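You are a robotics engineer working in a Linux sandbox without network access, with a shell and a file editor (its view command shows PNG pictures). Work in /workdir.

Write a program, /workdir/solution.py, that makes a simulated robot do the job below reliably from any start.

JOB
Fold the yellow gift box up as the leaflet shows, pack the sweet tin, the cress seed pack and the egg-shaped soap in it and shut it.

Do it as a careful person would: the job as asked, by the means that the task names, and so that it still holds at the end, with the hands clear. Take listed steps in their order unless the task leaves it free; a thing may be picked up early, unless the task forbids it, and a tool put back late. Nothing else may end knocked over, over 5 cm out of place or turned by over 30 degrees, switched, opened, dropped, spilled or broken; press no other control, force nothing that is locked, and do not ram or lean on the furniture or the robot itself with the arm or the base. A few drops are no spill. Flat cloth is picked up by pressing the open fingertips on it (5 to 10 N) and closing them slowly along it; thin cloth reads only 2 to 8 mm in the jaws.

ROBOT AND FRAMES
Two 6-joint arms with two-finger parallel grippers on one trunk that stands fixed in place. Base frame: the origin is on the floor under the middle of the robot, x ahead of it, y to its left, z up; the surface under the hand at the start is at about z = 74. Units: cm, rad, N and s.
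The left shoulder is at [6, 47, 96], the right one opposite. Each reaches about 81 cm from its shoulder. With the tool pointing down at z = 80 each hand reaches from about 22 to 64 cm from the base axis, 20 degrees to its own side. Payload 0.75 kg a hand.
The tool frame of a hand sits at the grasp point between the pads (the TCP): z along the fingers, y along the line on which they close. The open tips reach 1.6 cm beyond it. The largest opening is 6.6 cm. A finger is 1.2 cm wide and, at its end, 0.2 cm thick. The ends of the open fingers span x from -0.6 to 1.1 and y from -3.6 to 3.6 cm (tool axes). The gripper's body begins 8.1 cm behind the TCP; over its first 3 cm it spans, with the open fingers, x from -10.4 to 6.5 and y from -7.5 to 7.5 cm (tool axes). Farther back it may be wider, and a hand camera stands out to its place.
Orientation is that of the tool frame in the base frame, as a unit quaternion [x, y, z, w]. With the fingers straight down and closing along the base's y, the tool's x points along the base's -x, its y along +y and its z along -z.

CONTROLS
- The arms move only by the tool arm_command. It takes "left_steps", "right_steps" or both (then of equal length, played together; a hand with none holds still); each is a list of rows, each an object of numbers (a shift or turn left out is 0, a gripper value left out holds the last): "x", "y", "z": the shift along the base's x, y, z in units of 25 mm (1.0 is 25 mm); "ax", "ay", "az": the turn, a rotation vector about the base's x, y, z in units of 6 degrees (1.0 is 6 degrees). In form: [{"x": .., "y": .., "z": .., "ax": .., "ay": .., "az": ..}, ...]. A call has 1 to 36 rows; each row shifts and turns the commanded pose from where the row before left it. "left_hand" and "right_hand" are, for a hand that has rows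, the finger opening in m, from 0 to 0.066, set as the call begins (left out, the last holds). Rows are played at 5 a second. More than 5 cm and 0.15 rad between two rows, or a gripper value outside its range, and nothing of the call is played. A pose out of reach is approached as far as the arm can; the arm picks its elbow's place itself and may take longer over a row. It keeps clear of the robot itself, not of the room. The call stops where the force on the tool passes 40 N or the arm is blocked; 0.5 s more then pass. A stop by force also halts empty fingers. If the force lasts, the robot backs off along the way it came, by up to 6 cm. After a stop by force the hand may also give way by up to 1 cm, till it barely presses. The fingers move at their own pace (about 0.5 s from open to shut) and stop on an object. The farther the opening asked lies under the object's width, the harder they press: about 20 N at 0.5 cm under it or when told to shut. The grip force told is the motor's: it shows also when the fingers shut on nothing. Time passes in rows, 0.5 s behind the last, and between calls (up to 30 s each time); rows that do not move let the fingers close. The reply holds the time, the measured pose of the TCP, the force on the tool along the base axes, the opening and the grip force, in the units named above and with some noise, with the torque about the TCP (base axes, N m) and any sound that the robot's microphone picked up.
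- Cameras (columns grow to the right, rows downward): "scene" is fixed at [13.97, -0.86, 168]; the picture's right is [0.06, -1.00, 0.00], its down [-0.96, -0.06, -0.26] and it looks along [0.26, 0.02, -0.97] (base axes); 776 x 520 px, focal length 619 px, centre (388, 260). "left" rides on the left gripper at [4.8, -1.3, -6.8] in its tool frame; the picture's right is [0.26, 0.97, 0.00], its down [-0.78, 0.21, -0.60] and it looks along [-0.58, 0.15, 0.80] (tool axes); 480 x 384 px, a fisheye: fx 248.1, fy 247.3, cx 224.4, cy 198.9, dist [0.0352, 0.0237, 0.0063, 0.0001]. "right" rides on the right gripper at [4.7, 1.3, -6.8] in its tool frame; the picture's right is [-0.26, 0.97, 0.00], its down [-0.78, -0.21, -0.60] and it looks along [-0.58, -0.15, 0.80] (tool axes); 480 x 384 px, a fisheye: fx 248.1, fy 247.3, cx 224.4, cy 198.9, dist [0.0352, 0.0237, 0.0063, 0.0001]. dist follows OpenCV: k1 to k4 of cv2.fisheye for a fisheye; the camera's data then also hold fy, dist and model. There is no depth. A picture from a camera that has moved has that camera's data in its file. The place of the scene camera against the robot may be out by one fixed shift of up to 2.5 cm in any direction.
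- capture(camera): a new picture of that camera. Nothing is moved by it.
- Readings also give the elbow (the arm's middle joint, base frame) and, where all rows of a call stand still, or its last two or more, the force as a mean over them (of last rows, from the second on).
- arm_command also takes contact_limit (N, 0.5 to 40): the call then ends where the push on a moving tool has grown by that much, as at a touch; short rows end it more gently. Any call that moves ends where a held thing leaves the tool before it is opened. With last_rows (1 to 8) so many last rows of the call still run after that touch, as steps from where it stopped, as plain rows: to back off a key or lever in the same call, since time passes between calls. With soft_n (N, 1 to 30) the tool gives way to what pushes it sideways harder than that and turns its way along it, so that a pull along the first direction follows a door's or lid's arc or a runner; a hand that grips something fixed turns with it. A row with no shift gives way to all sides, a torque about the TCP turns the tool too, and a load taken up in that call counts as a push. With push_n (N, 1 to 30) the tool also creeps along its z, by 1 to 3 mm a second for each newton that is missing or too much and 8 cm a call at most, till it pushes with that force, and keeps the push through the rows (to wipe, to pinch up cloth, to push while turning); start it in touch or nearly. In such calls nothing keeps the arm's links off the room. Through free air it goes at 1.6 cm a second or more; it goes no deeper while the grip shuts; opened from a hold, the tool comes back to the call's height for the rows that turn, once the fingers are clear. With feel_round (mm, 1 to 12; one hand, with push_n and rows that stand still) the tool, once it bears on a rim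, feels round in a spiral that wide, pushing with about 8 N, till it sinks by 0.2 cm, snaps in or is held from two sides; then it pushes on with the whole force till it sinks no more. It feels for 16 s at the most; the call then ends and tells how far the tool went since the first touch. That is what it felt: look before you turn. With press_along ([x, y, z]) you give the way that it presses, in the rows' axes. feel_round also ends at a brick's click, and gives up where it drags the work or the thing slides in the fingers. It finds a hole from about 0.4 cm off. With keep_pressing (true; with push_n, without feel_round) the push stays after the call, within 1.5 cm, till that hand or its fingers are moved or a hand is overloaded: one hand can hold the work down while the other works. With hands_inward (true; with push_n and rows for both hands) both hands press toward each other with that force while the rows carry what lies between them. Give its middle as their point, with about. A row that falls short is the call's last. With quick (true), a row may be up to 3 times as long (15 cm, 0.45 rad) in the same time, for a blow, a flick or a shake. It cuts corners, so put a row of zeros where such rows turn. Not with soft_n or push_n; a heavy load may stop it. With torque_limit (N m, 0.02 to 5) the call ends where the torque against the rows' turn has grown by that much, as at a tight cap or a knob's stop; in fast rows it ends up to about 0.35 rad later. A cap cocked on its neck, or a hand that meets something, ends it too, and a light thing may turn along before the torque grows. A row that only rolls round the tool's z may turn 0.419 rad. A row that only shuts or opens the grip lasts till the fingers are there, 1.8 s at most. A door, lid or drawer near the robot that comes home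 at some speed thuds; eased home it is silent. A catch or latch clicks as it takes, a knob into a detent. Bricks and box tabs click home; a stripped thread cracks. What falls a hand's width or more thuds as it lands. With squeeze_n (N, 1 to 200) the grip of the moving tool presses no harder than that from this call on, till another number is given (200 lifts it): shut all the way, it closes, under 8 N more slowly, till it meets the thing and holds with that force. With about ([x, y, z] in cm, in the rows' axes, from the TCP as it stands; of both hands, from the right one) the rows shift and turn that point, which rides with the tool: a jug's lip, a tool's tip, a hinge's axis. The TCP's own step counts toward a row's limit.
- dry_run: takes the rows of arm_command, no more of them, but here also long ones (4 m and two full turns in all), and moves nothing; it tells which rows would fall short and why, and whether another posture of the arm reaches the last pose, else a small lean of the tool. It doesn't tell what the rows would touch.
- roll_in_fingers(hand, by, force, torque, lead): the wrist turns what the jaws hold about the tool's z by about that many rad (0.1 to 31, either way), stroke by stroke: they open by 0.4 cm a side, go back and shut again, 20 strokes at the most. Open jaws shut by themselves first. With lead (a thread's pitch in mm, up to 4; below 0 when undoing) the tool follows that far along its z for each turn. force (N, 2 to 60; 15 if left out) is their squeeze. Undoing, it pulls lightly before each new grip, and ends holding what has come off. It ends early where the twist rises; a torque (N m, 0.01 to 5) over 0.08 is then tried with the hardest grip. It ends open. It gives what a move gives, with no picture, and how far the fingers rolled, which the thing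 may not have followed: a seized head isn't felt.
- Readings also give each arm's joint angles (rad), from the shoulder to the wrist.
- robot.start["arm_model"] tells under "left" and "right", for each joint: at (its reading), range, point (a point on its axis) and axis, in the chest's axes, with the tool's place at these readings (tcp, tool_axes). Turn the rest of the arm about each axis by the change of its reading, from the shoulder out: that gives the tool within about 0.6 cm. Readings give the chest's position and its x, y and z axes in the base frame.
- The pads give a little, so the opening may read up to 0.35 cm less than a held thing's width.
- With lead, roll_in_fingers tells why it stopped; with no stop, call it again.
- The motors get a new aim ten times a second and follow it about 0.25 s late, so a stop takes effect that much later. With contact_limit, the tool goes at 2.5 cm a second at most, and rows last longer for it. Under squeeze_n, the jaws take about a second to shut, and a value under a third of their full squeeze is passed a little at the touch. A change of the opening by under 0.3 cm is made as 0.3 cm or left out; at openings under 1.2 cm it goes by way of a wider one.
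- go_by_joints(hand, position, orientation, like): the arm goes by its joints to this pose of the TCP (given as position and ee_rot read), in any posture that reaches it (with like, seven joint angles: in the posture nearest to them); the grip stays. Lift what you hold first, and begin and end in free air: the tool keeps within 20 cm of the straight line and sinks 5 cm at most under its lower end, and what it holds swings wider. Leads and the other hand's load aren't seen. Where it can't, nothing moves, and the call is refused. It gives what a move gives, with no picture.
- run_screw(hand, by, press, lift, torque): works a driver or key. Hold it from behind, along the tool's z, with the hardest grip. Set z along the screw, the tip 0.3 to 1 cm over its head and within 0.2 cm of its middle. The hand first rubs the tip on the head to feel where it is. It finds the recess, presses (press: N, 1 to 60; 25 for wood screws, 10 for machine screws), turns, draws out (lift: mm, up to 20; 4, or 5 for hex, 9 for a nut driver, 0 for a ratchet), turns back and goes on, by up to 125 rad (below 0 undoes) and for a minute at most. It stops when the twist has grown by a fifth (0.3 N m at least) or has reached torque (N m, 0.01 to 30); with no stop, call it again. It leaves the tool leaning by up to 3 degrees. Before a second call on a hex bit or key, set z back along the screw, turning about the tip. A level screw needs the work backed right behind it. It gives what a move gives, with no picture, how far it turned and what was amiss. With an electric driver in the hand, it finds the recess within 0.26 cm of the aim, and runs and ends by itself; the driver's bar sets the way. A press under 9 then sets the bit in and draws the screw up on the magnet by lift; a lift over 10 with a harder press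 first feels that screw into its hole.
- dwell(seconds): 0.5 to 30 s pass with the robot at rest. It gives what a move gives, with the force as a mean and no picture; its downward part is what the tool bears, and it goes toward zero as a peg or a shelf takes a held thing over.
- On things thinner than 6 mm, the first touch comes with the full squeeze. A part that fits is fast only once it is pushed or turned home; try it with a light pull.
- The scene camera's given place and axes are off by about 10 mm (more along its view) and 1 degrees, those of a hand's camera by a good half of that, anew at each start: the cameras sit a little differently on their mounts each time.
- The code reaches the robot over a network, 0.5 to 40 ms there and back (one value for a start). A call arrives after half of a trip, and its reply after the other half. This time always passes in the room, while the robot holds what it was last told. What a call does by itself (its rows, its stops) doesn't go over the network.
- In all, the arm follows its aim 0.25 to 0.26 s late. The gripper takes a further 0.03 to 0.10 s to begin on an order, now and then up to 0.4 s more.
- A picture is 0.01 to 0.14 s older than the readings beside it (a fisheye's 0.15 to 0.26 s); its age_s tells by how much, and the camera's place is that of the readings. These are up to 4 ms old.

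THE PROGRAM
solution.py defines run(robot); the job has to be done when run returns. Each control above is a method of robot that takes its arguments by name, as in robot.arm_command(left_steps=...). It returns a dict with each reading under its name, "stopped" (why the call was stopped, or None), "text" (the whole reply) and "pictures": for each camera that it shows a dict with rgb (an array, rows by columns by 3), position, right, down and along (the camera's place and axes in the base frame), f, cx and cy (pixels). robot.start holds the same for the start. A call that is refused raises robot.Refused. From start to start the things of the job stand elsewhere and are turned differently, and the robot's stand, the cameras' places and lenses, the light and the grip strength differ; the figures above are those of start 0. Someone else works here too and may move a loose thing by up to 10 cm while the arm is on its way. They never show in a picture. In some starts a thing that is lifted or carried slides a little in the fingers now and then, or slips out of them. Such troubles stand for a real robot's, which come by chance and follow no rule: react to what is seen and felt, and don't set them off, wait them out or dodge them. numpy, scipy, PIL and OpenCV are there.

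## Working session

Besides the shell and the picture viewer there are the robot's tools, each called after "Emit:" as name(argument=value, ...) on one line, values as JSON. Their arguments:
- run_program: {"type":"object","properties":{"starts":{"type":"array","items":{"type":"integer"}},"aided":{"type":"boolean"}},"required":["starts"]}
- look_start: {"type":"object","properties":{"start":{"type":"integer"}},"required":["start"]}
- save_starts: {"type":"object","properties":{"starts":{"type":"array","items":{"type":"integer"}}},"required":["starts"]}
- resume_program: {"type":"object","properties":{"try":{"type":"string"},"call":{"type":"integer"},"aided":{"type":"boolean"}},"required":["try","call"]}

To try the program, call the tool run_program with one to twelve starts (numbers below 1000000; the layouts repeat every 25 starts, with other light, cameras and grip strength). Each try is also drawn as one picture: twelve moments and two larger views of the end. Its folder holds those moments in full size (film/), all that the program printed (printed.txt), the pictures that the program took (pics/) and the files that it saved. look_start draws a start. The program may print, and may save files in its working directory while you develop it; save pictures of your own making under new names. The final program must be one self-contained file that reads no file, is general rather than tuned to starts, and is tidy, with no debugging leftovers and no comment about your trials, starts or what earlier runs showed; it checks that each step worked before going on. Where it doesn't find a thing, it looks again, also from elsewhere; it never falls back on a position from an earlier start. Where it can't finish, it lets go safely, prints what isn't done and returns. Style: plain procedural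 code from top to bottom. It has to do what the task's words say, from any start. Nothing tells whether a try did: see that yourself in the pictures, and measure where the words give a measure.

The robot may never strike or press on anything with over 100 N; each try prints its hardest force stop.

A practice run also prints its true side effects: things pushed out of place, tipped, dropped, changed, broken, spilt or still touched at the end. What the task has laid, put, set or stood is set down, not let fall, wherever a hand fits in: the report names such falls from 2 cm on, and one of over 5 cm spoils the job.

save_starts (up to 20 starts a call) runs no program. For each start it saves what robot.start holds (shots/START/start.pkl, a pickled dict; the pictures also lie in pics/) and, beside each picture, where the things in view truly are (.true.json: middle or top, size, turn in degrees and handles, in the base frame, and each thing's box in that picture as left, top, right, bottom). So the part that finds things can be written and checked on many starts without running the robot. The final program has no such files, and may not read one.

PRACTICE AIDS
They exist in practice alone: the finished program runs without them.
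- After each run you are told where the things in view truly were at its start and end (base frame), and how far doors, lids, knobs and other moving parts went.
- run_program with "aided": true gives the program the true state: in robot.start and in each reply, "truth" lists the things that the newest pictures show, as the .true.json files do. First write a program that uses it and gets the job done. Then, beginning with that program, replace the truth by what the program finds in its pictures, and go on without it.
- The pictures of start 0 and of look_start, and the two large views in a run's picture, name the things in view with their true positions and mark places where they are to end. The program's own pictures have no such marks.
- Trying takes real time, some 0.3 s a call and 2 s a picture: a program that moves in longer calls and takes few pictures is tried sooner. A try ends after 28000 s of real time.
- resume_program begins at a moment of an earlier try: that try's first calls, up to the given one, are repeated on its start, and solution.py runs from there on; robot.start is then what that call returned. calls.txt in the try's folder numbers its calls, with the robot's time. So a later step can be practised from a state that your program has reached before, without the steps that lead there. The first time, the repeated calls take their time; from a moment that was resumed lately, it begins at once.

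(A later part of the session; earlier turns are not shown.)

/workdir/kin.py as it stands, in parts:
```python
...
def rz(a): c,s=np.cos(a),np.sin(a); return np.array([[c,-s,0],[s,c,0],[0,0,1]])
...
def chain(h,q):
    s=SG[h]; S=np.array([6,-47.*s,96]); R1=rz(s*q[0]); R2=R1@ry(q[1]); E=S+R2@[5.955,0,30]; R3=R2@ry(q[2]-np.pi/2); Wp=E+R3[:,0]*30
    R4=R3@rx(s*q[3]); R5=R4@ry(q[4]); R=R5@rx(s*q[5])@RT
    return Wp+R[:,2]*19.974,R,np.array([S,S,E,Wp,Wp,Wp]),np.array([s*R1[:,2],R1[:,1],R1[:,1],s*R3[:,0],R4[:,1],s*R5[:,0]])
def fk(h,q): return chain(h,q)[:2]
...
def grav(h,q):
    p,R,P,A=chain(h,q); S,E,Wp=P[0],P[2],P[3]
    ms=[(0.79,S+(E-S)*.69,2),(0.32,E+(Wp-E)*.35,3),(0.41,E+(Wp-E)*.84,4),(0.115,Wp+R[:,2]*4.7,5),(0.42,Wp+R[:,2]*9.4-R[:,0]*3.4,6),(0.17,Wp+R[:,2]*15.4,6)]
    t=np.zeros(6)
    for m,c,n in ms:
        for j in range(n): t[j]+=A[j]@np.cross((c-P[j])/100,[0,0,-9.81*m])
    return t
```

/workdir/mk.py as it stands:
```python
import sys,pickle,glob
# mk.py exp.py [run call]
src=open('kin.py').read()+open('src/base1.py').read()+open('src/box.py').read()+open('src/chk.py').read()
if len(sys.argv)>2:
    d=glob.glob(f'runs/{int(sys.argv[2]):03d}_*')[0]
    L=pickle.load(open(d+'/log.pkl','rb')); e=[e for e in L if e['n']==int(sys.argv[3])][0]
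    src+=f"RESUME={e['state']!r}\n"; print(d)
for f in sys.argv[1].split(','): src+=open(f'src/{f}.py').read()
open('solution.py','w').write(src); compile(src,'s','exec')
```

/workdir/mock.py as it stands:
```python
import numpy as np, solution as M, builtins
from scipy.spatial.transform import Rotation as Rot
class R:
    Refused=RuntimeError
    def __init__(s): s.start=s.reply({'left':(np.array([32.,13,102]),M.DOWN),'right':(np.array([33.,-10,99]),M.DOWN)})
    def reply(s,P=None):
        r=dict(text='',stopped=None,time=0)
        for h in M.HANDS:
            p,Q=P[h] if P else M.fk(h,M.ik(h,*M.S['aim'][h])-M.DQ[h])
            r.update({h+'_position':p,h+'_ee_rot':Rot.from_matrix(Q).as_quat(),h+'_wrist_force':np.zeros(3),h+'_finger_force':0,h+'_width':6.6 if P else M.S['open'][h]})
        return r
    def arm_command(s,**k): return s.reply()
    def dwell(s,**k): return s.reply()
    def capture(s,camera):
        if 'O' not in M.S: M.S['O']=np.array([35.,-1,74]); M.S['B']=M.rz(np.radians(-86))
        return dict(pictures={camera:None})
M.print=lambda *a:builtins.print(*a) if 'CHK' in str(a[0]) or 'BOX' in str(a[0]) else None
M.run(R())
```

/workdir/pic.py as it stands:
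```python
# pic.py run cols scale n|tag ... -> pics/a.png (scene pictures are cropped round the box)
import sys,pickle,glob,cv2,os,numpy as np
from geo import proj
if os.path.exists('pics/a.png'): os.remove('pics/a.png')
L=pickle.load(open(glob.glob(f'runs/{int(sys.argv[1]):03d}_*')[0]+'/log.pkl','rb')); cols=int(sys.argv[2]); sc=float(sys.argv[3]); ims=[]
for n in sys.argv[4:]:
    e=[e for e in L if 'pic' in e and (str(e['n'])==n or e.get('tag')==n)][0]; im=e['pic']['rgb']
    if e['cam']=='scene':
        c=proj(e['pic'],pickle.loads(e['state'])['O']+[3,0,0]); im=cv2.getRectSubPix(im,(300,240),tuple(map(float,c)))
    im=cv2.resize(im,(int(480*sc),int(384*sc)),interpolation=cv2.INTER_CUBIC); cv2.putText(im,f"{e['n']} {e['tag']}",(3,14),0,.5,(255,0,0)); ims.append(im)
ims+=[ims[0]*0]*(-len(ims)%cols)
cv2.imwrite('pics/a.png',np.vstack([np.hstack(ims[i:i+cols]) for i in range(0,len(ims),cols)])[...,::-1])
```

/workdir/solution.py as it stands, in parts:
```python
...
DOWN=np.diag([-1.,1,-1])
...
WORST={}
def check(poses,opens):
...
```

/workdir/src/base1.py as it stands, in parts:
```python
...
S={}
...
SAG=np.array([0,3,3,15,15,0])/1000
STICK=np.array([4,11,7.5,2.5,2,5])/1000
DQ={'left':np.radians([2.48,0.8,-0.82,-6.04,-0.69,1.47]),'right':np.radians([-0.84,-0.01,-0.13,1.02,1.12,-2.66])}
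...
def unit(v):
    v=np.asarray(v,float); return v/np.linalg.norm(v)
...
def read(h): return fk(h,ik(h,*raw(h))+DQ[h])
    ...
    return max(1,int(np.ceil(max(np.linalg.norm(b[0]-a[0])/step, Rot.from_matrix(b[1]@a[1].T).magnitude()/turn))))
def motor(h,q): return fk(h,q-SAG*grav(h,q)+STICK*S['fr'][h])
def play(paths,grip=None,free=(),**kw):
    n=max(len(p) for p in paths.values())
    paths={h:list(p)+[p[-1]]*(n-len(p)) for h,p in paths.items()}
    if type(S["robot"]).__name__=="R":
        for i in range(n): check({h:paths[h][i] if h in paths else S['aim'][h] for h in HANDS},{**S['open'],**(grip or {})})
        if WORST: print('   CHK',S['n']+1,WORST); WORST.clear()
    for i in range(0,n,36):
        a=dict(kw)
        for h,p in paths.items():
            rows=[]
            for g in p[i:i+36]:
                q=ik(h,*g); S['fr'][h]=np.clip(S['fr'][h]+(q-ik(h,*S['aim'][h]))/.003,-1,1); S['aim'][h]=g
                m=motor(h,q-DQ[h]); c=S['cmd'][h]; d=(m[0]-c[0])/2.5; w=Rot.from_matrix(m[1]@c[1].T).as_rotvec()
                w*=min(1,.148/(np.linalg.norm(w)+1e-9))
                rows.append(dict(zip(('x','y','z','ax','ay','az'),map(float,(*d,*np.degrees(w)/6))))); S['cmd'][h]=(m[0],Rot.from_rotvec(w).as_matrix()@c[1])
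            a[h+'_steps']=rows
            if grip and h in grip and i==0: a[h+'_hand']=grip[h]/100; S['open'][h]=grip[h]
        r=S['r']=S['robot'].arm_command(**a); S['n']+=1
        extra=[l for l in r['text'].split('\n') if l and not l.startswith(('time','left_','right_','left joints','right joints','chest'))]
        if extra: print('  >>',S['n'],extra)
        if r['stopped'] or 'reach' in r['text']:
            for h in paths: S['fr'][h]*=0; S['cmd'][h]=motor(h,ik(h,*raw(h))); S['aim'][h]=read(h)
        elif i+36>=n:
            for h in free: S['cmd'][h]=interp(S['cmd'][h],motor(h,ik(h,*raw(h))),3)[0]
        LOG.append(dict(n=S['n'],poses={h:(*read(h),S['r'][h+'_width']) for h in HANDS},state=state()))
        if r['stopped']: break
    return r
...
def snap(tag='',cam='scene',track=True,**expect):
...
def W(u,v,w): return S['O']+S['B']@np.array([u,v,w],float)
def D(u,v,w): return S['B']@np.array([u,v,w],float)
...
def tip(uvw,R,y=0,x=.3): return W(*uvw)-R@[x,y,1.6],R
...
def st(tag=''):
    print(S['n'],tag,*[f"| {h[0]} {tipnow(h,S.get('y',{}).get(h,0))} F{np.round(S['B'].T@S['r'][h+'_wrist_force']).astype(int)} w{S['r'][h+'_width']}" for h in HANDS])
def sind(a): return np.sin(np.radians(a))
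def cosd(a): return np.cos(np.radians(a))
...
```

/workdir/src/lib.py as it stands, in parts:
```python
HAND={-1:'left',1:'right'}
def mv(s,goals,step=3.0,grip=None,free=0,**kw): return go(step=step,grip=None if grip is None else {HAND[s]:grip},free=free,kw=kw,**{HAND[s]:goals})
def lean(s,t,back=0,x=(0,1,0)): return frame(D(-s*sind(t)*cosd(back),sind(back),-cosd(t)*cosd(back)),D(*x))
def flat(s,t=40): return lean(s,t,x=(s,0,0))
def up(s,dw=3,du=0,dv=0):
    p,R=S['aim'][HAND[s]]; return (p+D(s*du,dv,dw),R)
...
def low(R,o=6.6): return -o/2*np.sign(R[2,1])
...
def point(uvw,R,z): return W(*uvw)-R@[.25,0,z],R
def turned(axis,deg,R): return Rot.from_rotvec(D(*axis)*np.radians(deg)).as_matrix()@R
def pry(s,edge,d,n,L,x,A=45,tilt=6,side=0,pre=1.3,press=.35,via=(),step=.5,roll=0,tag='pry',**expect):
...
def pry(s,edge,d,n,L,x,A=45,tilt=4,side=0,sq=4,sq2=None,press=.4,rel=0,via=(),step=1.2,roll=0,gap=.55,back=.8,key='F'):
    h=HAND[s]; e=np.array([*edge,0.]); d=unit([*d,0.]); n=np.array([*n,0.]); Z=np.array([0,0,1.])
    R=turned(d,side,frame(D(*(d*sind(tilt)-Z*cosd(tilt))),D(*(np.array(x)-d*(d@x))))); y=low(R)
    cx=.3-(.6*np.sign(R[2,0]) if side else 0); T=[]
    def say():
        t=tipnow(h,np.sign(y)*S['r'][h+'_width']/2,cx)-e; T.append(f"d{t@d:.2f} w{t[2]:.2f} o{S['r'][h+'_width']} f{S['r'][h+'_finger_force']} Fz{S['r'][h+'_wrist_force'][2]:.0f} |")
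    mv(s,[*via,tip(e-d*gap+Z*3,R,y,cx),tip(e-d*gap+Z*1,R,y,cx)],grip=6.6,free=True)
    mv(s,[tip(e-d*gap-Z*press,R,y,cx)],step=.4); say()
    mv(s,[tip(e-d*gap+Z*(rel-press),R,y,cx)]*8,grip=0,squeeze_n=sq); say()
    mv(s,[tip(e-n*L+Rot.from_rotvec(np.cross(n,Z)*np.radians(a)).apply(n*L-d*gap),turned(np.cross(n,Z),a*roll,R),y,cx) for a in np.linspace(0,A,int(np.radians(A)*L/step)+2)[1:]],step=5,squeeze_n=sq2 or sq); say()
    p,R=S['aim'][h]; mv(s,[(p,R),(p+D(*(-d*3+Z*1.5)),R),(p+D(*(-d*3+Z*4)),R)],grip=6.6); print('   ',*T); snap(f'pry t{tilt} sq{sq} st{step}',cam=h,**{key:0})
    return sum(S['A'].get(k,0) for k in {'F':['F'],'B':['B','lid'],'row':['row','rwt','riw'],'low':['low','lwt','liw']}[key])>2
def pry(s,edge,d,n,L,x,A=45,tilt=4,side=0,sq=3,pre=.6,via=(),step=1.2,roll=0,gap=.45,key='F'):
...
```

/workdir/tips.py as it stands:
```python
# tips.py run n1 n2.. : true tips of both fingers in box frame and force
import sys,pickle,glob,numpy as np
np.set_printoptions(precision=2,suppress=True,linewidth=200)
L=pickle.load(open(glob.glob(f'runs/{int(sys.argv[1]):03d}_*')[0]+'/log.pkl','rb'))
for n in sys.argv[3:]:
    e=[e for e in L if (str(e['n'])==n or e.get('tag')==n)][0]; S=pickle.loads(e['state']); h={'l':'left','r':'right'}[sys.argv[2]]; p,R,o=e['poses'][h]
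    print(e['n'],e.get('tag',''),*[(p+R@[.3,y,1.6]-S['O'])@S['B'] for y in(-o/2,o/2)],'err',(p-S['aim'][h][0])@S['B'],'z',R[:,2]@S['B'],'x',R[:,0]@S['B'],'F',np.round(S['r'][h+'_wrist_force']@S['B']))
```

Emit:
resume_program(try="013_start17", call=6, aided=true)

```text
start 17: the program ran to its end; ended at 152 s after 57 calls; force stops 0; side effects: gift box is still touched; picture: runs/017_start17/film.png
truly, at the start (base frame, cm): yellow gift box middle [36.4, -0.5, 74.1], turned -85.0 degrees; sweet tin middle [39.4, 26.7, 74.9], turned -29.0 degrees; yellow gift box inside top [36.8, -0.5, 74.2], turned -85.0 degrees; cress seed pack middle [31.3, 20.9, 74.9], turned 175.0 degrees; egg-shaped soap middle [64.7, -22.3, 74.9], turned 48.0 degrees; yellow gift box left inner wall middle [34.9, 16.2, 74.1], turned to -0.0 degrees (shut 90.0, open 0.0); yellow gift box left wall top middle [35.1, 13.5, 74.1], turned to -0.0 degrees (shut 90.0, open 0.0); yellow gift box left outer wall middle [35.4, 10.7, 74.1], turned to -0.0 degrees (shut 90.0, open 0.0); yellow gift box left front ear middle [27.9, 9.3, 74.1], turned to -0.0 degrees (shut 90.0, open 0.0); yellow gift box left back ear middle [42.9, 10.7, 74.1], turned to 0.0 degrees (shut 90.0, open 0.0); yellow gift box right front ear middle [29.8, -11.7, 74.1], turned to -0.0 degrees (shut 90.0, open 0.0); yellow gift box front wall middle [28.7, -1.2, 74.1], turned to 0.0 degrees (shut 90.0, open 0.0); yellow gift box right outer wall middle [37.4, -11.6, 74.1], turned to -0.0 degrees (shut 90.0, open 0.0); yellow gift box right wall top middle [37.6, -14.5, 74.1], turned to -0.0 degrees (shut 90.0, open 0.0); yellow gift box right inner wall middle [37.9, -17.2, 74.1], turned to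 -0.0 degrees (shut 90.0, open 0.0); yellow gift box left lid wing middle [50.9, 10.5, 74.1], turned to 0.0 degrees (shut 90.0, open 0.0)
truly, at the end (base frame, cm): yellow gift box middle [29.9, -4.8, 74.1], turned -85.0 degrees; sweet tin middle [39.4, 26.7, 74.9], turned -29.0 degrees; yellow gift box inside top [30.3, -4.7, 74.2], turned -85.0 degrees; egg-shaped soap middle [64.7, -22.3, 74.9], turned 48.0 degrees; yellow gift box back wall middle [37.6, -4.1, 74.1], turned to -0.0 degrees (shut 90.0, open 0.0); yellow gift box front wall middle [22.2, -5.5, 74.1], turned to 0.3 degrees (shut 90.0, open 0.0); yellow gift box left outer wall middle [28.8, 6.4, 74.1], turned to 0.4 degrees (shut 90.0, open 0.0); yellow gift box left back ear middle [36.4, 6.4, 74.1], turned to 0.0 degrees (shut 90.0, open 0.0); yellow gift box right lid wing middle [46.0, -13.0, 75.3], turned to 0.6 degrees (shut 90.0, open 0.0); yellow gift box right outer wall middle [30.9, -15.9, 74.1], turned to 0.0 degrees (shut 90.0, open 0.0); yellow gift box right back ear middle [38.4, -14.6, 74.1], turned to 0.5 degrees (shut 90.0, open 0.0); yellow gift box lid middle [45.0, -3.4, 75.3], turned to 13.6 degrees (shut 90.0, open 0.0); yellow gift box tuck flap middle [52.0, -2.7, 77.0], turned to 0.0 degrees (shut 90.0, open 0.0); yellow gift box left wall top middle [28.6, 9.2, 74.1], turned to 0.0 degrees (shut 90.0, open 0.0); yellow gift box left front ear middle [21.4, 5.0, 74.1], turned to 0.1 degrees (shut 90.0, open 0.0); yellow gift box right wall top middle [31.2, -18.7, 74.1], turned to 0.3 degrees (shut 90.0, open 0.0)
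truly, parts that move: yellow gift box left inner wall turns from 90 (shut) to 0 (open) degrees: -0 at the start, -0 to -0 on the way, -0 at the end; yellow gift box left wall top turns from 90 (shut) to 0 (open) degrees: -0 at the start, -0 to -0 on the way, 0 at the end; yellow gift box left outer wall turns from 90 (shut) to 0 (open) degrees: -0 at the start, -0 to 0.6 on the way, 0.4 at the end; yellow gift box left front ear turns from 90 (shut) to 0 (open) degrees: -0 at the start, -0 to 0.1 on the way, 0.1 at the end; yellow gift box left back ear turns from 90 (shut) to 0 (open) degrees: 0 at the start, 0 to 0 on the way, 0 at the end; yellow gift box right front ear turns from 90 (shut) to 0 (open) degrees: -0 at the start, -0 to 0.4 on the way, 0.3 at the end; yellow gift box front wall turns from 90 (shut) to 0 (open) degrees: 0 at the start, 0 to 1.2 on the way, 0.3 at the end; yellow gift box right outer wall turns from 90 (shut) to 0 (open) degrees: -0 at the start, -0 to 0.6 on the way, 0 at the end
9 a (38.2, -3.6, 74.1, -86.0, 0) 
    d-0.38 w-0.07 o6.59 f0.1 | d-0.14 w0.00 o4.16 f2.1 | d3.40 w5.41 o2.44 f0.1 |
15 pry t4 sq3 pre0.6 st1.2 (38.3, -3.6, 74.1, -85.0, 0) riw=1 row=1 rwt=1
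    d-0.45 w-0.14 o6.59 f0.1 | d0.46 w0.07 o3.0 f1.9 | d4.23 w3.30 o0.84 f0.1 |
21 pry t4 sq3 pre0.6 st1.2 (39.0, -3.5, 74.1, -84.0, 0) F=0
    d-0.44 w-0.16 o6.59 f1.2 | d1.23 w0.24 o2.25 f0.0 | d4.67 w3.48 o0.0 f13.9 |
27 pry t4 sq5 pre0.6 st1.2 (39.9, -3.3, 74.1, -83.0, 0) F=0
    d-0.31 w-0.15 o6.59 f0.3 | d-0.05 w-0.01 o4.96 f1.4 | d3.82 w3.11 o1.89 f0.1 |
33 pry t4 sq2 pre1 st1.2 (40.1, -3.3, 74.1, -82.0, 0) F=1
    d-0.51 w-0.16 o6.59 f0.0 | d0.02 w-0.12 o4.2 f2.8 | d3.69 w3.02 o2.92 f0.1 |
39 pry t4 sq4 pre1.2 st2 (40.7, -3.1, 74.1, -82.0, 0) F=0
43 dragged (31.4, -4.0, 74.1, -82.0, 0) 
    d-0.29 w-0.07 o6.55 f0.1 | d1.07 w0.05 o1.51 f2.2 | d4.86 w7.02 o0.0 f0.0 |
51 pry t4 sq3 pre0.6 st1.2 (30.4, -4.6, 74.1, -82.0, 0) B=-0
    d-0.49 w-0.11 o6.57 f0.0 | d0.98 w0.36 o1.34 f0.1 | d5.27 w7.09 o0.0 f12.3 |
57 pry t4 sq5 pre0.6 st1.2 (30.0, -4.7, 74.1, -84.0, 0) B=-0 rlw=1
    d-0.48 w-0.10 o6.53 f0.1 | d0.29 w-0.03 o4.01 f2.0 | d3.13 w6.82 o3.11 f1.0 |
63 pry t4 sq2 pre1 st1.2 (29.9, -4.8, 74.1, -85.0, 0) B=-0 lid=14 rlw=1
..
```

```bash
cd /workdir && python3 - <<'EOF'
s=open('/workdir/src/base1.py').read()
s=s.replace("def motor(h,q): return fk(h,q-SAG*grav(h,q)+STICK*S['fr'][h])","""COMP=np.array([12,3.5,3.5,13,15,45])/1000
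def motor(h,q):
    p,R,P,A=chain(h,q); F=S.setdefault('load',{}).get(h,np.zeros(3))
    return fk(h,q-SAG*grav(h,q)+STICK*S['fr'][h]+COMP*(np.cross(A,(p+1.6*R[:,2]-P)/100)@F))""")
s=s.replace("def play(paths,grip=None,free=(),**kw):\n","def play(paths,grip=None,free=(),load=None,**kw):\n")
s=s.replace("                m=motor(h,q-DQ[h])","""                if load is not None: F=S.setdefault('load',{}).get(h,np.zeros(3)); S['load'][h]=F+np.clip(load-F,-4,4)
                m=motor(h,q-DQ[h])""")
s=s.replace("S['fr'][h]*=0;","S['fr'][h]*=0; S['load'][h]=np.zeros(3);")
s=s.replace("not l.startswith(('time'","not l.startswith(('stops so','time'")
open('/workdir/src/base1.py','w').write(s)
EOF
cat >> src/lib.py <<'EOF'
def unload(s):
    if S.get('load',{}).get(HAND[s],np.zeros(3)).any(): mv(s,[S['aim'][HAND[s]]]*3+[up(s,.5)],load=np.zeros(3))
def hold(s,u,v=0,t=38,o=6.6,via=(),f=13):
    unload(s); R=flat(s,t); mv(s,[*via,tip((s*u,v,2.5),R),tip((s*u,v,1.2),R)],grip=o,free=True); mv(s,tip((s*u,v,.4),R),step=.4); mv(s,[S['aim'][HAND[s]]]*4,load=np.array([0,0,-f]))
def drag(s,x,y,yaw=-90):
    O=np.array([x,y,74.]); B=rz(np.radians(yaw)); p,R=S['aim'][HAND[s]]; T=B@S['B'].T; g=O+T@(p-S['O'])
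    mv(s,(g,T@R),step=.7,load=[0,0,-10]+unit(g-p)*4); mv(s,[(g,T@R)],load=np.array([0,0,-13])); S['O'],S['B']=O,B
EOF
cat > src/f3.py <<'EOF'
def main(robot):
    P=[dict(sq=2,pre=.6),dict(sq=2,pre=1),dict(sq=3,pre=.6),dict(sq=1.2,pre=.8)]
    for s,t in ((1,1),(1,-1),(-1,-1),(-1,1)):
        if s<0 and t<0: unload(-1); mv(-1,[up(-1,4),up(-1,8,16)])
        hold(-s,4,6*t,via=[up(-s)]); snap('a'); st()
        for p in P:
            if pry(s,(12.97*s,7.2*t),(-s,0),(s,0),4.63,(0,-1,0),A=40,key='lr'[s>0]+'fb'[t>0]+'e',step=.6,**p): break
    drag(1,33,-1); snap('dragged'); st()
    drag(1,38,-3); snap('dragged'); st()
EOF
sed -i "s/'low':\['low','lwt','liw'\]}\[key\]/'low':['low','lwt','liw']}.get(key,[key])/" src/lib.py
python3 mk.py lib,f3 13 6 && python3 mock.py 2>&1 | cut -c9- | sort | uniq | head -20
```

```text
runs/013_start17
```

Emit:
resume_program(try="013_start17", call=6, aided=true)

```text
start 17: the program ran to its end; ended at 166 s after 74 calls; force stops 0; side effects: gift box is still touched; gift box back is still touched; picture: runs/018_start17/film.png
truly, at the start (base frame, cm): yellow gift box middle [36.4, -0.5, 74.1], turned -85.0 degrees; sweet tin middle [39.4, 26.7, 74.9], turned -29.0 degrees; yellow gift box inside top [36.8, -0.5, 74.2], turned -85.0 degrees; cress seed pack middle [31.3, 20.9, 74.9], turned 175.0 degrees; egg-shaped soap middle [64.7, -22.3, 74.9], turned 48.0 degrees; yellow gift box left inner wall middle [34.9, 16.2, 74.1], turned to -0.0 degrees (shut 90.0, open 0.0); yellow gift box left wall top middle [35.1, 13.5, 74.1], turned to -0.0 degrees (shut 90.0, open 0.0); yellow gift box left outer wall middle [35.4, 10.7, 74.1], turned to -0.0 degrees (shut 90.0, open 0.0); yellow gift box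 left front ear middle [27.9, 9.3, 74.1], turned to -0.0 degrees (shut 90.0, open 0.0); yellow gift box left back ear middle [42.9, 10.7, 74.1], turned to 0.0 degrees (shut 90.0, open 0.0); yellow gift box right front ear middle [29.8, -11.7, 74.1], turned to -0.0 degrees (shut 90.0, open 0.0); yellow gift box front wall middle [28.7, -1.2, 74.1], turned to 0.0 degrees (shut 90.0, open 0.0); yellow gift box right outer wall middle [37.4, -11.6, 74.1], turned to -0.0 degrees (shut 90.0, open 0.0); yellow gift box right wall top middle [37.6, -14.5, 74.1], turned to -0.0 degrees (shut 90.0, open 0.0); yellow gift box right inner wall middle [37.9, -17.2, 74.1], turned to -0.0 degrees (shut 90.0, open 0.0); yellow gift box left lid wing middle [50.9, 10.5, 74.1], turned to 0.0 degrees (shut 90.0, open 0.0)
truly, at the end (base frame, cm): yellow gift box middle [37.3, -2.2, 74.1], turned -90.0 degrees; sweet tin middle [39.4, 26.7, 74.9], turned -29.0 degrees; yellow gift box inside top [37.7, -2.2, 74.2], turned -90.0 degrees; cress seed pack middle [31.3, 20.9, 74.9], turned 175.0 degrees; egg-shaped soap middle [64.7, -22.3, 74.9], turned 48.0 degrees; yellow gift box back wall middle [45.0, -2.2, 74.1], turned to -0.0 degrees (shut 90.0, open 0.0); yellow gift box right back ear middle [44.9, -12.4, 75.2], turned to 30.4 degrees (shut 90.0, open 0.0); yellow gift box left back ear middle [44.8, 8.2, 75.0], turned to 24.4 degrees (shut 90.0, open 0.0); yellow gift box right outer wall middle [37.3, -13.4, 74.1], turned to 0.1 degrees (shut 90.0, open 0.0); yellow gift box lid middle [52.6, -2.1, 74.1], turned to 0.1 degrees (shut 90.0, open 0.0); yellow gift box right lid wing middle [52.8, -11.8, 74.1], turned to 0.4 degrees (shut 90.0, open 0.0); yellow gift box right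 wall top middle [37.3, -16.2, 74.1], turned to -0.0 degrees (shut 90.0, open 0.0); yellow gift box left lid wing middle [52.7, 7.5, 74.1], turned to 0.9 degrees (shut 90.0, open 0.0); yellow gift box left outer wall middle [37.3, 9.0, 74.1], turned to 0.2 degrees (shut 90.0, open 0.0); yellow gift box left wall top middle [37.2, 11.8, 74.1], turned to -0.0 degrees (shut 90.0, open 0.0); yellow gift box right inner wall middle [37.4, -19.0, 74.1], turned to -0.0 degrees (shut 90.0, open 0.0)
truly, parts that move: yellow gift box left inner wall turns from 90 (shut) to 0 (open) degrees: -0 at the start, -0 to 0.1 on the way, 0.1 at the end; yellow gift box left wall top turns from 90 (shut) to 0 (open) degrees: -0 at the start, -0 to 0.1 on the way, -0 at the end; yellow gift box left outer wall turns from 90 (shut) to 0 (open) degrees: -0 at the start, -0 to 0.2 on the way, 0.2 at the end; yellow gift box left front ear turns from 90 (shut) to 0 (open) degrees: -0 at the start, -0 to 26.5 on the way, 9.4 at the end; yellow gift box left back ear turns from 90 (shut) to 0 (open) degrees: 0 at the start, 0 to 55.2 on the way, 24.4 at the end; yellow gift box right front ear turns from 90 (shut) to 0 (open) degrees: -0 at the start, -0 to 9 on the way, 9 at the end; yellow gift box front wall turns from 90 (shut) to 0 (open) degrees: 0 at the start, 0 to 0.4 on the way, 0.2 at the end; yellow gift box right outer wall turns from 90 (shut) to 0 (open) degrees: -0 at the start, -0 to 0.3 on the way, 0.1 at the end
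10 a (38.0, -3.2, 74.1, -86.0, 0) 
10  | l [-3.69  6.56  0.47] F[-6 -6 16] w6.59 | r [26.61 -6.04 24.58] F[-3  5  1] w6.59
    d-0.62 w-0.07 o6.59 f0.0 | d-0.22 w-0.01 o4.87 f1.6 | d2.79 w3.33 o3.36 f0.1 |
16 pry t4 sq2 pre0.6 st0.6 (38.3, -3.2, 74.1, -85.0, 0) rbe=31
21 a (38.5, -3.4, 74.1, -85.0, 0) 
21  | l [-3.96 -6.24  0.52] F[-5 -3 16] w6.59 | r [11.16  6.68  7.37] F[ 0  1 -5] w6.57
    d-0.35 w-0.10 o6.59 f0.4 | d-0.04 w0.01 o4.49 f2.9 | d3.32 w3.27 o2.6 f0.0 |
27 pry t4 sq2 pre0.6 st0.6 (38.5, -3.4, 74.1, -85.0, 0) rfe=0
    d-0.56 w-0.11 o6.59 f0.1 | d-0.04 w0.02 o4.85 f2.2 | d3.46 w3.02 o3.38 f0.0 |
33 pry t4 sq2 pre1 st0.6 (38.6, -3.2, 74.1, -84.0, 0) rfe=9
39 a (38.7, -3.1, 74.1, -84.0, 0) 
39  | l [-20.3   -6.37   8.95] F[ 5  3 -4] w6.59 | r [ 3.85 -5.98  0.45] F[ 4 -4 15] w6.57
    d-0.78 w-0.03 o6.59 f0.7 | d-0.01 w0.11 o5.54 f1.8 | d2.35 w2.87 o4.26 f0.1 |
45 pry t4 sq2 pre0.6 st0.6 (38.7, -3.1, 74.1, -84.0, 0) lfe=1
    d-0.24 w-0.04 o6.59 f0.1 | d-0.02 w-0.01 o5.42 f0.8 | d0.72 w1.99 o4.58 f7.3 |
51 pry t4 sq2 pre1 st0.6 (39.0, -3.5, 74.1, -85.0, 0) lfe=9
56 a (39.0, -3.4, 74.1, -85.0, 0) 
56  | l [-10.96  -7.55   6.98] F[ 2  2 -5] w6.57 | r [4.02 6.28 0.44] F[ 0 -1 14] w6.57
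    d-0.65 w-0.13 o6.59 f1.2 | d0.11 w-0.09 o4.64 f0.1 | d3.52 w3.25 o2.27 f0.0 |
62 pry t4 sq2 pre0.6 st0.6 (39.1, -3.5, 74.1, -85.0, 0) lbe=0
    d-0.35 w-0.12 o6.57 f0.4 | d0.19 w-0.09 o4.22 f2.0 | d4.21 w3.15 o1.47 f0.1 |
68 pry t4 sq2 pre1 st0.6 (39.2, -3.6, 74.1, -86.0, 0) lbe=1
    d-0.41 w-0.10 o6.59 f0.6 | d0.07 w-0.06 o4.18 f2.1 | d2.23 w2.99 o3.74 f0.6 |
74 pry t4 sq3 pre0.6 st0.6 (39.6, -3.7, 74.1, -87.0, 0) lbe=25
77 dragged (33.2, -0.7, 74.1, -90.0, 0) 
77  | l [-9.03 12.61  7.45] F[ 7  8 -4] w6.59 | r [3.88 5.44 0.43] F[-7  8  4] w6.57
80 dragged (37.3, -2.2, 74.1, -90.0, 0) 
80  | l [-10.52   8.54   7.51] F[ 7  7 -3] w6.59 | r [4.21 5.9  0.43] F[ 2 -6 14] w6.59
..
```

```bash
cd /workdir
cat > src/f4.py <<'EOF'
def main(robot):
    hold(-1,6.3,-1,via=[up(-1)]); snap('held')
    R=lean(1,50)
    for t,k,A in ((-1,'F',90),(1,'B',55)):
        y=low(R); r=3.6
        def at(a,u=7.2): return tip((u,t*(5.11+r*cosd(a)),.3+r*sind(a)),turned((t,0,0),a*(.4 if t>0 else 0),R),y)
        mv(1,[up(1,2,3),tip((15,t*8,4),R,y),tip((14,t*7.6,1),R,y)],grip=6.6,free=True,squeeze_n=200)
        mv(1,[tip((13.6,t*7.6,.2),R,y),tip((11.5,t*7.6,.25),R,y),at(0)],step=.5); S['y']={'right':y}; snap('in',cam='right',track=0); st()
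        for a0,a in ((0,20),(20,A)):
            mv(1,[at(b) for b in np.linspace(a0,a,6)],step=1); snap(f'a{a}',cam='right',track=0,**{k:a})
        mv(1,[at(b) for b in np.linspace(A,20,6)]+[at(20,16)]); snap('out',**{k:20})
    hold(-1,15.5,via=[up(-1)]); snap('held')
    R=lean(1,50)
    def at(a,r=11.7,u=12.1): return point((u,5.11+r*cosd(a),r*sind(a)),R,-1.3)
    mv(1,[up(1,4),at(25,u=17),at(14,u=17),at(14)],grip=0,free=True); snap('stick')
    for a0,a in ((14,83),(83,120),(120,145),(145,160)):
        mv(1,[at(b) for b in np.linspace(a0,a,8)],step=1.5); snap(f'b{a}',B=a+7,track=0)
    mv(1,[at(b) for b in np.linspace(160,70,10)]+[at(70,u=18)]); snap('rest',B=86)
EOF
sed -i "s/(-1,'F',90)/(-1,'F',45)/" src/f4.py
python3 mk.py lib,f4 18 33 && python3 mock.py 2>&1 | cut -c4- | uniq | head -20; sed -n 24,28p runs/018_start17/calls.txt
```

```text
runs/018_start17
CHK 62 {'r rail-table': 1.07}
CHK 64 {'r rail-table': 1.07}
24 48.3 s arm_command
25 50.6 s arm_command
26 52.1 s arm_command
27 52.1 s capture
28 53.3 s arm_command
```

Emit:
resume_program(try="018_start17", call=33, aided=true)

```text
start 17: the program ran to its end; ended at 122 s after 40 calls; force stops 0; side effects: gift box left inner is still touched; picture: runs/019_start17/film.png
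truly, at the start (base frame, cm): yellow gift box middle [36.4, -0.5, 74.1], turned -85.0 degrees; sweet tin middle [39.4, 26.7, 74.9], turned -29.0 degrees; yellow gift box inside top [36.8, -0.5, 74.2], turned -85.0 degrees; cress seed pack middle [31.3, 20.9, 74.9], turned 175.0 degrees; egg-shaped soap middle [64.7, -22.3, 74.9], turned 48.0 degrees; yellow gift box left inner wall middle [34.9, 16.2, 74.1], turned to -0.0 degrees (shut 90.0, open 0.0); yellow gift box left wall top middle [35.1, 13.5, 74.1], turned to -0.0 degrees (shut 90.0, open 0.0); yellow gift box left outer wall middle [35.4, 10.7, 74.1], turned to -0.0 degrees (shut 90.0, open 0.0); yellow gift box left front ear middle [27.9, 9.3, 74.1], turned to -0.0 degrees (shut 90.0, open 0.0); yellow gift box left back ear middle [42.9, 10.7, 74.1], turned to 0.0 degrees (shut 90.0, open 0.0); yellow gift box right front ear middle [29.8, -11.7, 74.1], turned to -0.0 degrees (shut 90.0, open 0.0); yellow gift box front wall middle [28.7, -1.2, 74.1], turned to 0.0 degrees (shut 90.0, open 0.0); yellow gift box right outer wall middle [37.4, -11.6, 74.1], turned to -0.0 degrees (shut 90.0, open 0.0); yellow gift box right wall top middle [37.6, -14.5, 74.1], turned to -0.0 degrees (shut 90.0, open 0.0); yellow gift box right inner wall middle [37.9, -17.2, 74.1], turned to -0.0 degrees (shut 90.0, open 0.0); yellow gift box left lid wing middle [50.9, 10.5, 74.1], turned to 0.0 degrees (shut 90.0, open 0.0)
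truly, at the end (base frame, cm): yellow gift box middle [39.2, -3.3, 74.1], turned -82.0 degrees; sweet tin middle [39.4, 26.7, 74.9], turned -29.0 degrees; yellow gift box inside top [39.6, -3.3, 74.2], turned -82.0 degrees; cress seed pack middle [31.3, 20.9, 74.9], turned 175.0 degrees; egg-shaped soap middle [64.7, -22.3, 74.9], turned 48.0 degrees; yellow gift box left inner wall middle [36.7, 13.3, 74.1], turned to 0.4 degrees (shut 90.0, open 0.0); yellow gift box left wall top middle [37.1, 10.5, 74.1], turned to -0.3 degrees (shut 90.0, open 0.0); yellow gift box left outer wall middle [37.5, 7.7, 74.1], turned to -0.1 degrees (shut 90.0, open 0.0); yellow gift box left back ear middle [45.1, 8.2, 74.1], turned to 1.1 degrees (shut 90.0, open 0.0); yellow gift box left front ear middle [30.2, 6.0, 74.2], turned to 1.0 degrees (shut 90.0, open 0.0); yellow gift box right back ear middle [48.0, -11.7, 76.0], turned to 57.2 degrees (shut 90.0, open 0.0); yellow gift box right inner wall middle [41.6, -20.0, 74.1], turned to -0.1 degrees (shut 90.0, open 0.0); yellow gift box right lid wing middle [55.9, -10.6, 74.1], turned to 0.4 degrees (shut 90.0, open 0.0); yellow gift box right wall top middle [41.2, -17.2, 74.1], turned to -0.1 degrees (shut 90.0, open 0.0); yellow gift box right outer wall middle [40.8, -14.4, 74.1], turned to 0.4 degrees (shut 90.0, open 0.0); yellow gift box left lid wing middle [53.0, 8.5, 74.1], turned to 1.3 degrees (shut 90.0, open 0.0)
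truly, parts that move: yellow gift box left inner wall turns from 90 (shut) to 0 (open) degrees: -0 at the start, -0 to 0.4 on the way, 0.4 at the end; yellow gift box left wall top turns from 90 (shut) to 0 (open) degrees: -0 at the start, -0.3 to -0 on the way, -0.3 at the end; yellow gift box left outer wall turns from 90 (shut) to 0 (open) degrees: -0 at the start, -0.1 to 5.6 on the way, -0.1 at the end; yellow gift box left front ear turns from 90 (shut) to 0 (open) degrees: -0 at the start, -0 to 4.9 on the way, 1 at the end; yellow gift box left back ear turns from 90 (shut) to 0 (open) degrees: 0 at the start, 0 to 5.1 on the way, 1.1 at the end; yellow gift box right front ear turns from 90 (shut) to 0 (open) degrees: -0 at the start, -0 to 40.6 on the way, 18.8 at the end; yellow gift box front wall turns from 90 (shut) to 0 (open) degrees: 0 at the start, 0 to 8.4 on the way, 1.1 at the end; yellow gift box right outer wall turns from 90 (shut) to 0 (open) degrees: -0 at the start, -0 to 0.5 on the way, 0.4 at the end
38 held (38.7, -3.4, 74.1, -84.0, 0) 
41 in (38.7, -3.4, 74.1, -84.0, 0) F=3 rfe=41
41  | l [-6.32 -0.79  0.49] F[-4 -2 16] w6.59 | r [ 8.33 -8.17  0.06] F[16 -7 12] w6.57
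43 a20 (38.7, -3.4, 74.4, -84.0, 2) F=7 lbe=2 lfe=2 low=2
45 a45 (38.8, -3.4, 74.9, -83.0, 5) F=8 lbe=5 lfe=5 low=6 rfe=38
47 out (38.9, -3.4, 74.1, -83.0, 0) F=1 lbe=1 lfe=1 low=1 rfe=19
50 in (39.1, -3.3, 74.1, -82.0, 0) B=2 rbe=41
50  | l [-6.35 -0.71  0.5 ] F[-4 -3 14] w6.59 | r [8.32 9.17 0.09] F[  8 -11   4] w6.59
52 a20 (39.1, -3.2, 74.3, -82.0, 2) B=7 low=2
54 a55 (39.1, -3.2, 74.1, -82.0, 0) B=1 low=1 rbe=107
56 out (39.1, -3.2, 74.1, -82.0, 0) rbe=57
61 held (39.2, -3.3, 74.1, -82.0, 0) B=-0 low=-0
63 stick (39.2, -3.3, 74.1, -82.0, 0) 
65 b83 (39.2, -3.3, 74.1, -82.0, 0) B=-0
67 b120 (39.2, -3.3, 74.1, -82.0, 0) 
69 b145 (39.2, -3.3, 74.1, -82.0, 0) 
71 b160 (39.2, -3.3, 74.1, -82.0, 0) 
73 rest (39.2, -3.3, 74.1, -82.0, 0) llw=1
..
```

```bash
cd /workdir && cat >> src/lib.py <<'EOF'
def about(pose,o,axis,deg):
    T=Rot.from_rotvec(D(*axis)*np.radians(deg)).as_matrix(); c=W(*o); return c+T@(pose[0]-c),T@pose[1]
def ff(s): return f"o{S['r'][HAND[s]+'_width']} f{S['r'][HAND[s]+'_finger_force']}"
def raise_wall(s,t,A=62):
    k='FB'[t>0]; h=HAND[s]
    R=turned((-s*cosd(42),0,sind(42)),s*t*20,lean(s,42,x=(0,-t,0))); y=low(R,3); v=t*7.2
    mv(s,[up(s,2,2),tip((s*14,v,5),R,y),tip((s*13.8,v,1.2),R,y)],grip=3,free=True,squeeze_n=200)
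    mv(s,[tip((s*13.6,v,.5),R,y),tip((s*10.7,v,.55),R,y)],step=.5); S['y']={h:y}; st()
    p=S['aim'][h]; mv(s,[p]*2,grip=0); snap('pinched '+ff(s),cam=h,track=0)
    for a0,a in ((0,25),(25,A)):
        mv(s,[about(p,(0,t*5.11,.1),(t,0,0),b) for b in np.linspace(a0,a,6)],step=1); snap(f'a{a} '+ff(s),cam=h,track=0,**{k:a})
    mv(s,[about(p,(0,t*5.11,.1),(t,0,0),b) for b in np.linspace(A,27,6)])
    p,R=S['aim'][h]; mv(s,[(p,R)]*2+[(p-R[:,2]*5,R)],grip=3.5); snap('out',**{k:27})
EOF
cat > src/f4.py <<'EOF'
def main(robot):
    hold(-1,5,-1,via=[up(-1)]); snap('held')
    raise_wall(1,-1); raise_wall(1,1)
    hold(-1,15.3,via=[up(-1)],f=20); snap('held')
    R=lean(1,50)
    def at(a,r=11.7,u=12.1): return point((u,5.11+r*cosd(a),r*sind(a)),R,-1.3)
    mv(1,[up(1,4,6),at(30,u=18),at(18,u=17),at(18)],grip=0,free=True); snap('stick')
    for a0,a in ((18,83),(83,120),(120,145),(145,160)):
        mv(1,[at(b) for b in np.linspace(a0,a,8)],step=1.5); snap(f'b{a}',B=a+7,track=0)
    mv(1,[at(b) for b in np.linspace(160,70,10)]+[at(70,u=18)]); snap('rest',B=86)
    def at(a,r=4.2,u=-3.5): return tip((u,-5.11-r*cosd(a),.1+r*sind(a)),lean(1,25,back=10+a/20,x=(1,0,0)))
    mv(1,[tip((18,-7,10),flat(1,25)),at(50,8),at(7,6),at(9)],grip=.6,free=True); snap('stick')
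    for a0,a in ((9,50),(50,83),(83,120),(120,145),(145,165)):
        mv(1,[at(b) for b in np.linspace(a0,a,6)],step=1.5); snap(f'b{a} '+ff(1),cam='right',F=a+7,track=0)
    mv(1,[at(b) for b in np.linspace(165,70,8)]+[at(70,9)]); snap('rest',F=86)
EOF
python3 mk.py lib,f4 18 33 && python3 mock.py 2>&1 | cut -c4- | uniq | head -20
```

```text
runs/018_start17
CHK 39 {'r d405-trunk': 0.29}
CHK 40 {'r d405-trunk': 0.0}
CHK 41 {'r d405-trunk': 0.0}
CHK 43 {'r d405-trunk': 0.0}
CHK 45 {'r q6': -0.12}
CHK 47 {'r q6': -0.14}
CHK 48 {'r q6': 0.11}
CHK 50 {'r q6': 0.06}
CHK 79 {'r rail-trunk': 0.1, 'r q5lo': 0.24}
CHK 82 {'r rail-trunk': 1.82}
```

```bash
cd /workdir && cat > t11.py <<'EOF'
from solution import *
S['O']=np.array([38.6,-3.2,74]);S['B']=rz(np.radians(-86))
s=1
for t in (-1,1):
 for fl in (1,-1):
  for tilt in (30,42):
    out=[]
    for pre in (0,10,20,30,40,50):
        R=turned((-s*cosd(tilt),0,sind(tilt)),s*t*pre,lean(s,tilt,x=(0,fl,0))); p=tip((8.34+1.85*sind(tilt),t*7.2,.1+1.85*cosd(tilt)),R)
        for a in range(0,120,5):
            WORST.clear(); check({'right':about(p,(0,t*5.11,.1),(t,0,0),a),'left':(np.array([30,35,100.]),DOWN)},{'left':0,'right':0})
            if WORST: break
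        out.append((pre,a,*[k[2:] for k in WORST]))
    print(t,fl,tilt,out)
EOF
python3 t11.py
```

```text
-1 1 30 [(0, 5, 'q6'), (10, 0, 'd405-trunk'), (20, 0, 'q5lo', 'd405-trunk'), (30, 0, 'd405-trunk'), (40, 0, 'd405-trunk', 'body-trunk'), (50, 0, 'rail-table', 'd405-table', 'd405-trunk', 'body-trunk')]
-1 1 42 [(0, 25, 'q6'), (10, 0, 'd405-trunk'), (20, 0, 'd405-trunk'), (30, 0, 'q4', 'rail-table', 'd405-trunk'), (40, 0, 'rail-table', 'd405-table', 'd405-trunk', 'body-trunk'), (50, 0, 'rail-table', 'd405-table', 'd405-trunk', 'body-trunk')]
-1 -1 30 [(0, 45, 'd405-table'), (10, 55, 'd405-table'), (20, 0, 'q5lo'), (30, 5, 'q4'), (40, 0, 'cube-trunk', 'body-trunk'), (50, 0, 'rail-table', 'cube-trunk', 'body-trunk')]
-1 -1 42 [(0, 40, 'd405-table'), (10, 50, 'd405-table'), (20, 65, 'd405-table'), (30, 0, 'q4', 'rail-table'), (40, 0, 'rail-table', 'cube-trunk', 'body-trunk'), (50, 0, 'rail-table', 'cube-trunk', 'body-trunk')]
1 1 30 [(0, 0, 'q6'), (10, 0, 'q6'), (20, 0, 'q6'), (30, 0, 'q6', 'q2', 'reach'), (40, 0, 'q2', 'reach'), (50, 0, 'q2', 'q5hi', 'reach', 'rail-table', 'cube-table')]
1 1 42 [(0, 40, 'd405-table'), (10, 50, 'd405-table'), (20, 0, 'q6'), (30, 0, 'q6', 'q2', 'reach', 'rail-table'), (40, 0, 'q6', 'q2', 'reach', 'rail-table', 'cube-table'), (50, 0, 'q6', 'q2', 'reach', 'rail-table', 'cube-table')]
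1 -1 30 [(0, 25, 'q5lo'), (10, 35, 'q5lo'), (20, 45, 'q5lo'), (30, 0, 'q2', 'reach'), (40, 0, 'q2', 'reach'), (50, 0, 'q2', 'reach', 'rail-table', 'd405-table')]
1 -1 42 [(0, 55, 'rail-table', 'cube-table'), (10, 65, 'cube-table'), (20, 75, 'cube-table'), (30, 0, 'q2', 'reach', 'rail-table'), (40, 0, 'q2', 'reach', 'rail-table', 'd405-table'), (50, 0, 'q2', 'reach', 'rail-table', 'd405-table')]
```

```bash
cd /workdir && sed -i "s/def raise_wall(s,t,A=62)/def raise_wall(s,t,A=55)/; s/s\*t\*20,lean(s,42,x=(0,-t,0)))/s*t*17,lean(s,42,x=(0,-1,0)))/; s/np.linspace(A,27,6)/np.linspace(A,23,6)/" src/lib.py && sed -i "s/    R=lean(1,50)/    R=lean(1,50,x=(0,-1,0))/; s/lean(1,25,back=10+a\/20/lean(1,22,back=a\/9/; s/u=-3.5/u=-2.5/; s/at(18,u=17),at(18)/at(17,u=17),at(17)/" src/f4.py && python3 mk.py lib,f4 18 33 && python3 mock.py 2>&1 | cut -c4- | uniq | head -20
```

```text
runs/018_start17
```

Emit:
resume_program(try="018_start17", call=33, aided=true)

```text
start 17: the program ran to its end; ended at 136 s after 58 calls; force stops 0; side effects: gift box left inner is still touched; picture: runs/020_start17/film.png
truly, at the start (base frame, cm): yellow gift box middle [36.4, -0.5, 74.1], turned -85.0 degrees; sweet tin middle [39.4, 26.7, 74.9], turned -29.0 degrees; yellow gift box inside top [36.8, -0.5, 74.2], turned -85.0 degrees; cress seed pack middle [31.3, 20.9, 74.9], turned 175.0 degrees; egg-shaped soap middle [64.7, -22.3, 74.9], turned 48.0 degrees; yellow gift box left inner wall middle [34.9, 16.2, 74.1], turned to -0.0 degrees (shut 90.0, open 0.0); yellow gift box left wall top middle [35.1, 13.5, 74.1], turned to -0.0 degrees (shut 90.0, open 0.0); yellow gift box left outer wall middle [35.4, 10.7, 74.1], turned to -0.0 degrees (shut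 90.0, open 0.0); yellow gift box left front ear middle [27.9, 9.3, 74.1], turned to -0.0 degrees (shut 90.0, open 0.0); yellow gift box left back ear middle [42.9, 10.7, 74.1], turned to 0.0 degrees (shut 90.0, open 0.0); yellow gift box right front ear middle [29.8, -11.7, 74.1], turned to -0.0 degrees (shut 90.0, open 0.0); yellow gift box front wall middle [28.7, -1.2, 74.1], turned to 0.0 degrees (shut 90.0, open 0.0); yellow gift box right outer wall middle [37.4, -11.6, 74.1], turned to -0.0 degrees (shut 90.0, open 0.0); yellow gift box right wall top middle [37.6, -14.5, 74.1], turned to -0.0 degrees (shut 90.0, open 0.0); yellow gift box right inner wall middle [37.9, -17.2, 74.1], turned to -0.0 degrees (shut 90.0, open 0.0); yellow gift box left lid wing middle [50.9, 10.5, 74.1], turned to 0.0 degrees (shut 90.0, open 0.0)
truly, at the end (base frame, cm): yellow gift box middle [40.3, -2.8, 74.1], turned -80.0 degrees; sweet tin middle [39.4, 26.7, 74.9], turned -29.0 degrees; yellow gift box inside top [40.7, -2.7, 74.2], turned -80.0 degrees; cress seed pack middle [31.3, 20.9, 74.9], turned 175.0 degrees; egg-shaped soap middle [64.7, -22.3, 74.9], turned 48.0 degrees; yellow gift box left inner wall middle [37.3, 13.7, 74.1], turned to 1.2 degrees (shut 90.0, open 0.0); yellow gift box left wall top middle [37.8, 11.0, 74.1], turned to -1.0 degrees (shut 90.0, open 0.0); yellow gift box left outer wall middle [38.3, 8.2, 74.1], turned to -0.1 degrees (shut 90.0, open 0.0); yellow gift box left front ear middle [32.9, 6.6, 76.5], turned to -1.1 degrees (shut 90.0, open 0.0); yellow gift box front wall middle [34.8, -3.8, 76.6], turned to 78.5 degrees (shut 90.0, open 0.0); yellow gift box left back ear middle [45.7, 8.9, 74.8], turned to 1.3 degrees (shut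 90.0, open 0.0); yellow gift box right front ear middle [36.6, -14.2, 76.5], turned to -2.0 degrees (shut 90.0, open 0.0); yellow gift box left lid wing middle [53.4, 9.4, 77.0], turned to 0.4 degrees (shut 90.0, open 0.0); yellow gift box back wall middle [47.8, -1.4, 74.8], turned to 16.3 degrees (shut 90.0, open 0.0); yellow gift box right outer wall middle [42.3, -13.8, 74.1], turned to 0.0 degrees (shut 90.0, open 0.0); yellow gift box lid middle [54.9, -0.1, 76.9], turned to -0.6 degrees (shut 90.0, open 0.0)
truly, parts that move: yellow gift box left inner wall turns from 90 (shut) to 0 (open) degrees: -0 at the start, -0 to 1.7 on the way, 1.2 at the end; yellow gift box left wall top turns from 90 (shut) to 0 (open) degrees: -0 at the start, -1.2 to 0.5 on the way, -1 at the end; yellow gift box left outer wall turns from 90 (shut) to 0 (open) degrees: -0 at the start, -0.1 to 3.2 on the way, -0.1 at the end; yellow gift box left front ear turns from 90 (shut) to 0 (open) degrees: -0 at the start, -8.8 to 1.7 on the way, -1.1 at the end; yellow gift box left back ear turns from 90 (shut) to 0 (open) degrees: 0 at the start, 0 to 1.9 on the way, 1.3 at the end; yellow gift box right front ear turns from 90 (shut) to 0 (open) degrees: -0 at the start, -8.5 to 48.3 on the way, -2 at the end; yellow gift box front wall turns from 90 (shut) to 0 (open) degrees: 0 at the start, 0 to 147.1 on the way, 78.5 at the end; yellow gift box right outer wall turns from 90 (shut) to 0 (open) degrees: -0 at the start, -8.4 to 0.3 on the way, 0 at the end
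38 held (38.7, -3.4, 74.1, -84.0, 0) 
40  | l [-5.   -0.81  0.51] F[-4 -5 17] w6.59 | r [10.9  -7.15  0.48] F[ 6 -5  4] w3.0
42 pinched o0.08 f33.4 (38.7, -3.4, 74.1, -84.0, 0) rfe=48
44 a25 o0.08 f33.5 (38.7, -3.4, 74.1, -84.0, 0) F=25
46 a55 o0.08 f33.4 (38.7, -3.4, 74.1, -84.0, 0) F=56
49 out (38.7, -3.4, 74.1, -84.0, 0) F=24 rfe=25
51  | l [-4.99 -0.78  0.5 ] F[-1 -1 16] w6.59 | r [10.56  7.25  0.78] F[  6 -12   4] w2.98
53 pinched o0.08 f33.0 (38.8, -3.4, 74.1, -83.0, 0) rbe=48
55 a25 o0.08 f33.6 (38.7, -3.4, 74.1, -84.0, 0) B=24
57 a55 o0.08 f33.4 (38.8, -3.4, 74.1, -84.0, 0) B=54
60 out (38.7, -3.4, 74.1, -84.0, 0) B=21 rbe=31
65 held (38.7, -3.3, 74.1, -85.0, 0) B=18
67 stick (38.8, -3.3, 74.6, -84.0, 3) B=17 lbe=2 lfe=2 low=3 rlw=-13
69 b83 (38.9, -3.3, 74.1, -84.0, 0) B=16 low=-0 rlw=23
71 b120 (38.9, -3.3, 74.1, -84.0, 0) 
73 b145 (38.9, -3.3, 74.1, -84.0, 0) 
75 b160 (38.9, -3.3, 74.1, -84.0, 0) rfe=22
77 rest (38.9, -3.3, 74.1, -84.0, 0) 
79 stick (39.1, -3.2, 74.1, -84.0, 0) F=14 rfe=20
81 b50 o0.55 f0.0 (40.1, -2.9, 74.1, -81.0, 0) F=52
83 b83 o0.57 f0.0 (40.1, -2.8, 74.6, -81.0, 2) F=85 lwt=0
85 b120 o0.57 f0.0 (40.1, -2.8, 74.5, -80.0, 2) F=115 row=-8
87 b145 o0.57 f0.1 (40.1, -2.8, 74.2, -80.0, 1) F=139 lfe=-2 lwt=-1 rfe=4 row=-4
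89 b165 o0.57 f0.2 (40.3, -2.8, 74.1, -80.0, 0) F=147 lfe=-9 low=0 rfe=-8 row=-0
91 rest (40.3, -2.8, 74.1, -80.0, 0) F=78 lfe=-1 rfe=-2
..
```

```bash
cd /workdir && python3 tips.py 20 r 78 80 82 84 86 88; python3 pic.py 20 4 .8 67 85 89 91
```

```text
78  [ -3.08 -10.86   0.27] [ -3.07 -11.36   0.27] err [-0.62 -1.82 -0.48] z [-0.35 -0.01 -0.94] x [ 0.94  0.02 -0.35] F [ 13. -15.   6.]
80  [-2.87 -8.21  3.06] [-2.86 -8.76  3.01] err [-0.38 -0.66 -0.28] z [-0.36  0.09 -0.93] x [ 0.93  0.04 -0.36] F [ 5. -5. -3.]
82  [-3.27 -5.42  4.68] [-3.26 -5.98  4.58] err [-0.76 -0.09  0.36] z [-0.37  0.16 -0.91] x [ 0.93  0.07 -0.37] F [ 8. -8.  2.]
84  [-3.29 -3.03  4.09] [-3.29 -3.58  3.95] err [-0.79 -0.3   0.28] z [-0.36  0.23 -0.9 ] x [ 0.93  0.1  -0.35] F [ 8. -8.  5.]
86  [-3.22 -1.58  2.95] [-3.22 -2.12  2.77] err [-0.72 -0.19  0.35] z [-0.36  0.28 -0.89] x [ 0.93  0.12 -0.34] F [ 8. -9.  6.]
88  [-4.   -1.12  2.36] [-3.99 -1.65  2.16] err [-1.46 -0.35  1.06] z [-0.38  0.32 -0.87] x [ 0.93  0.14 -0.35] F [ 5. -7. 10.]
```

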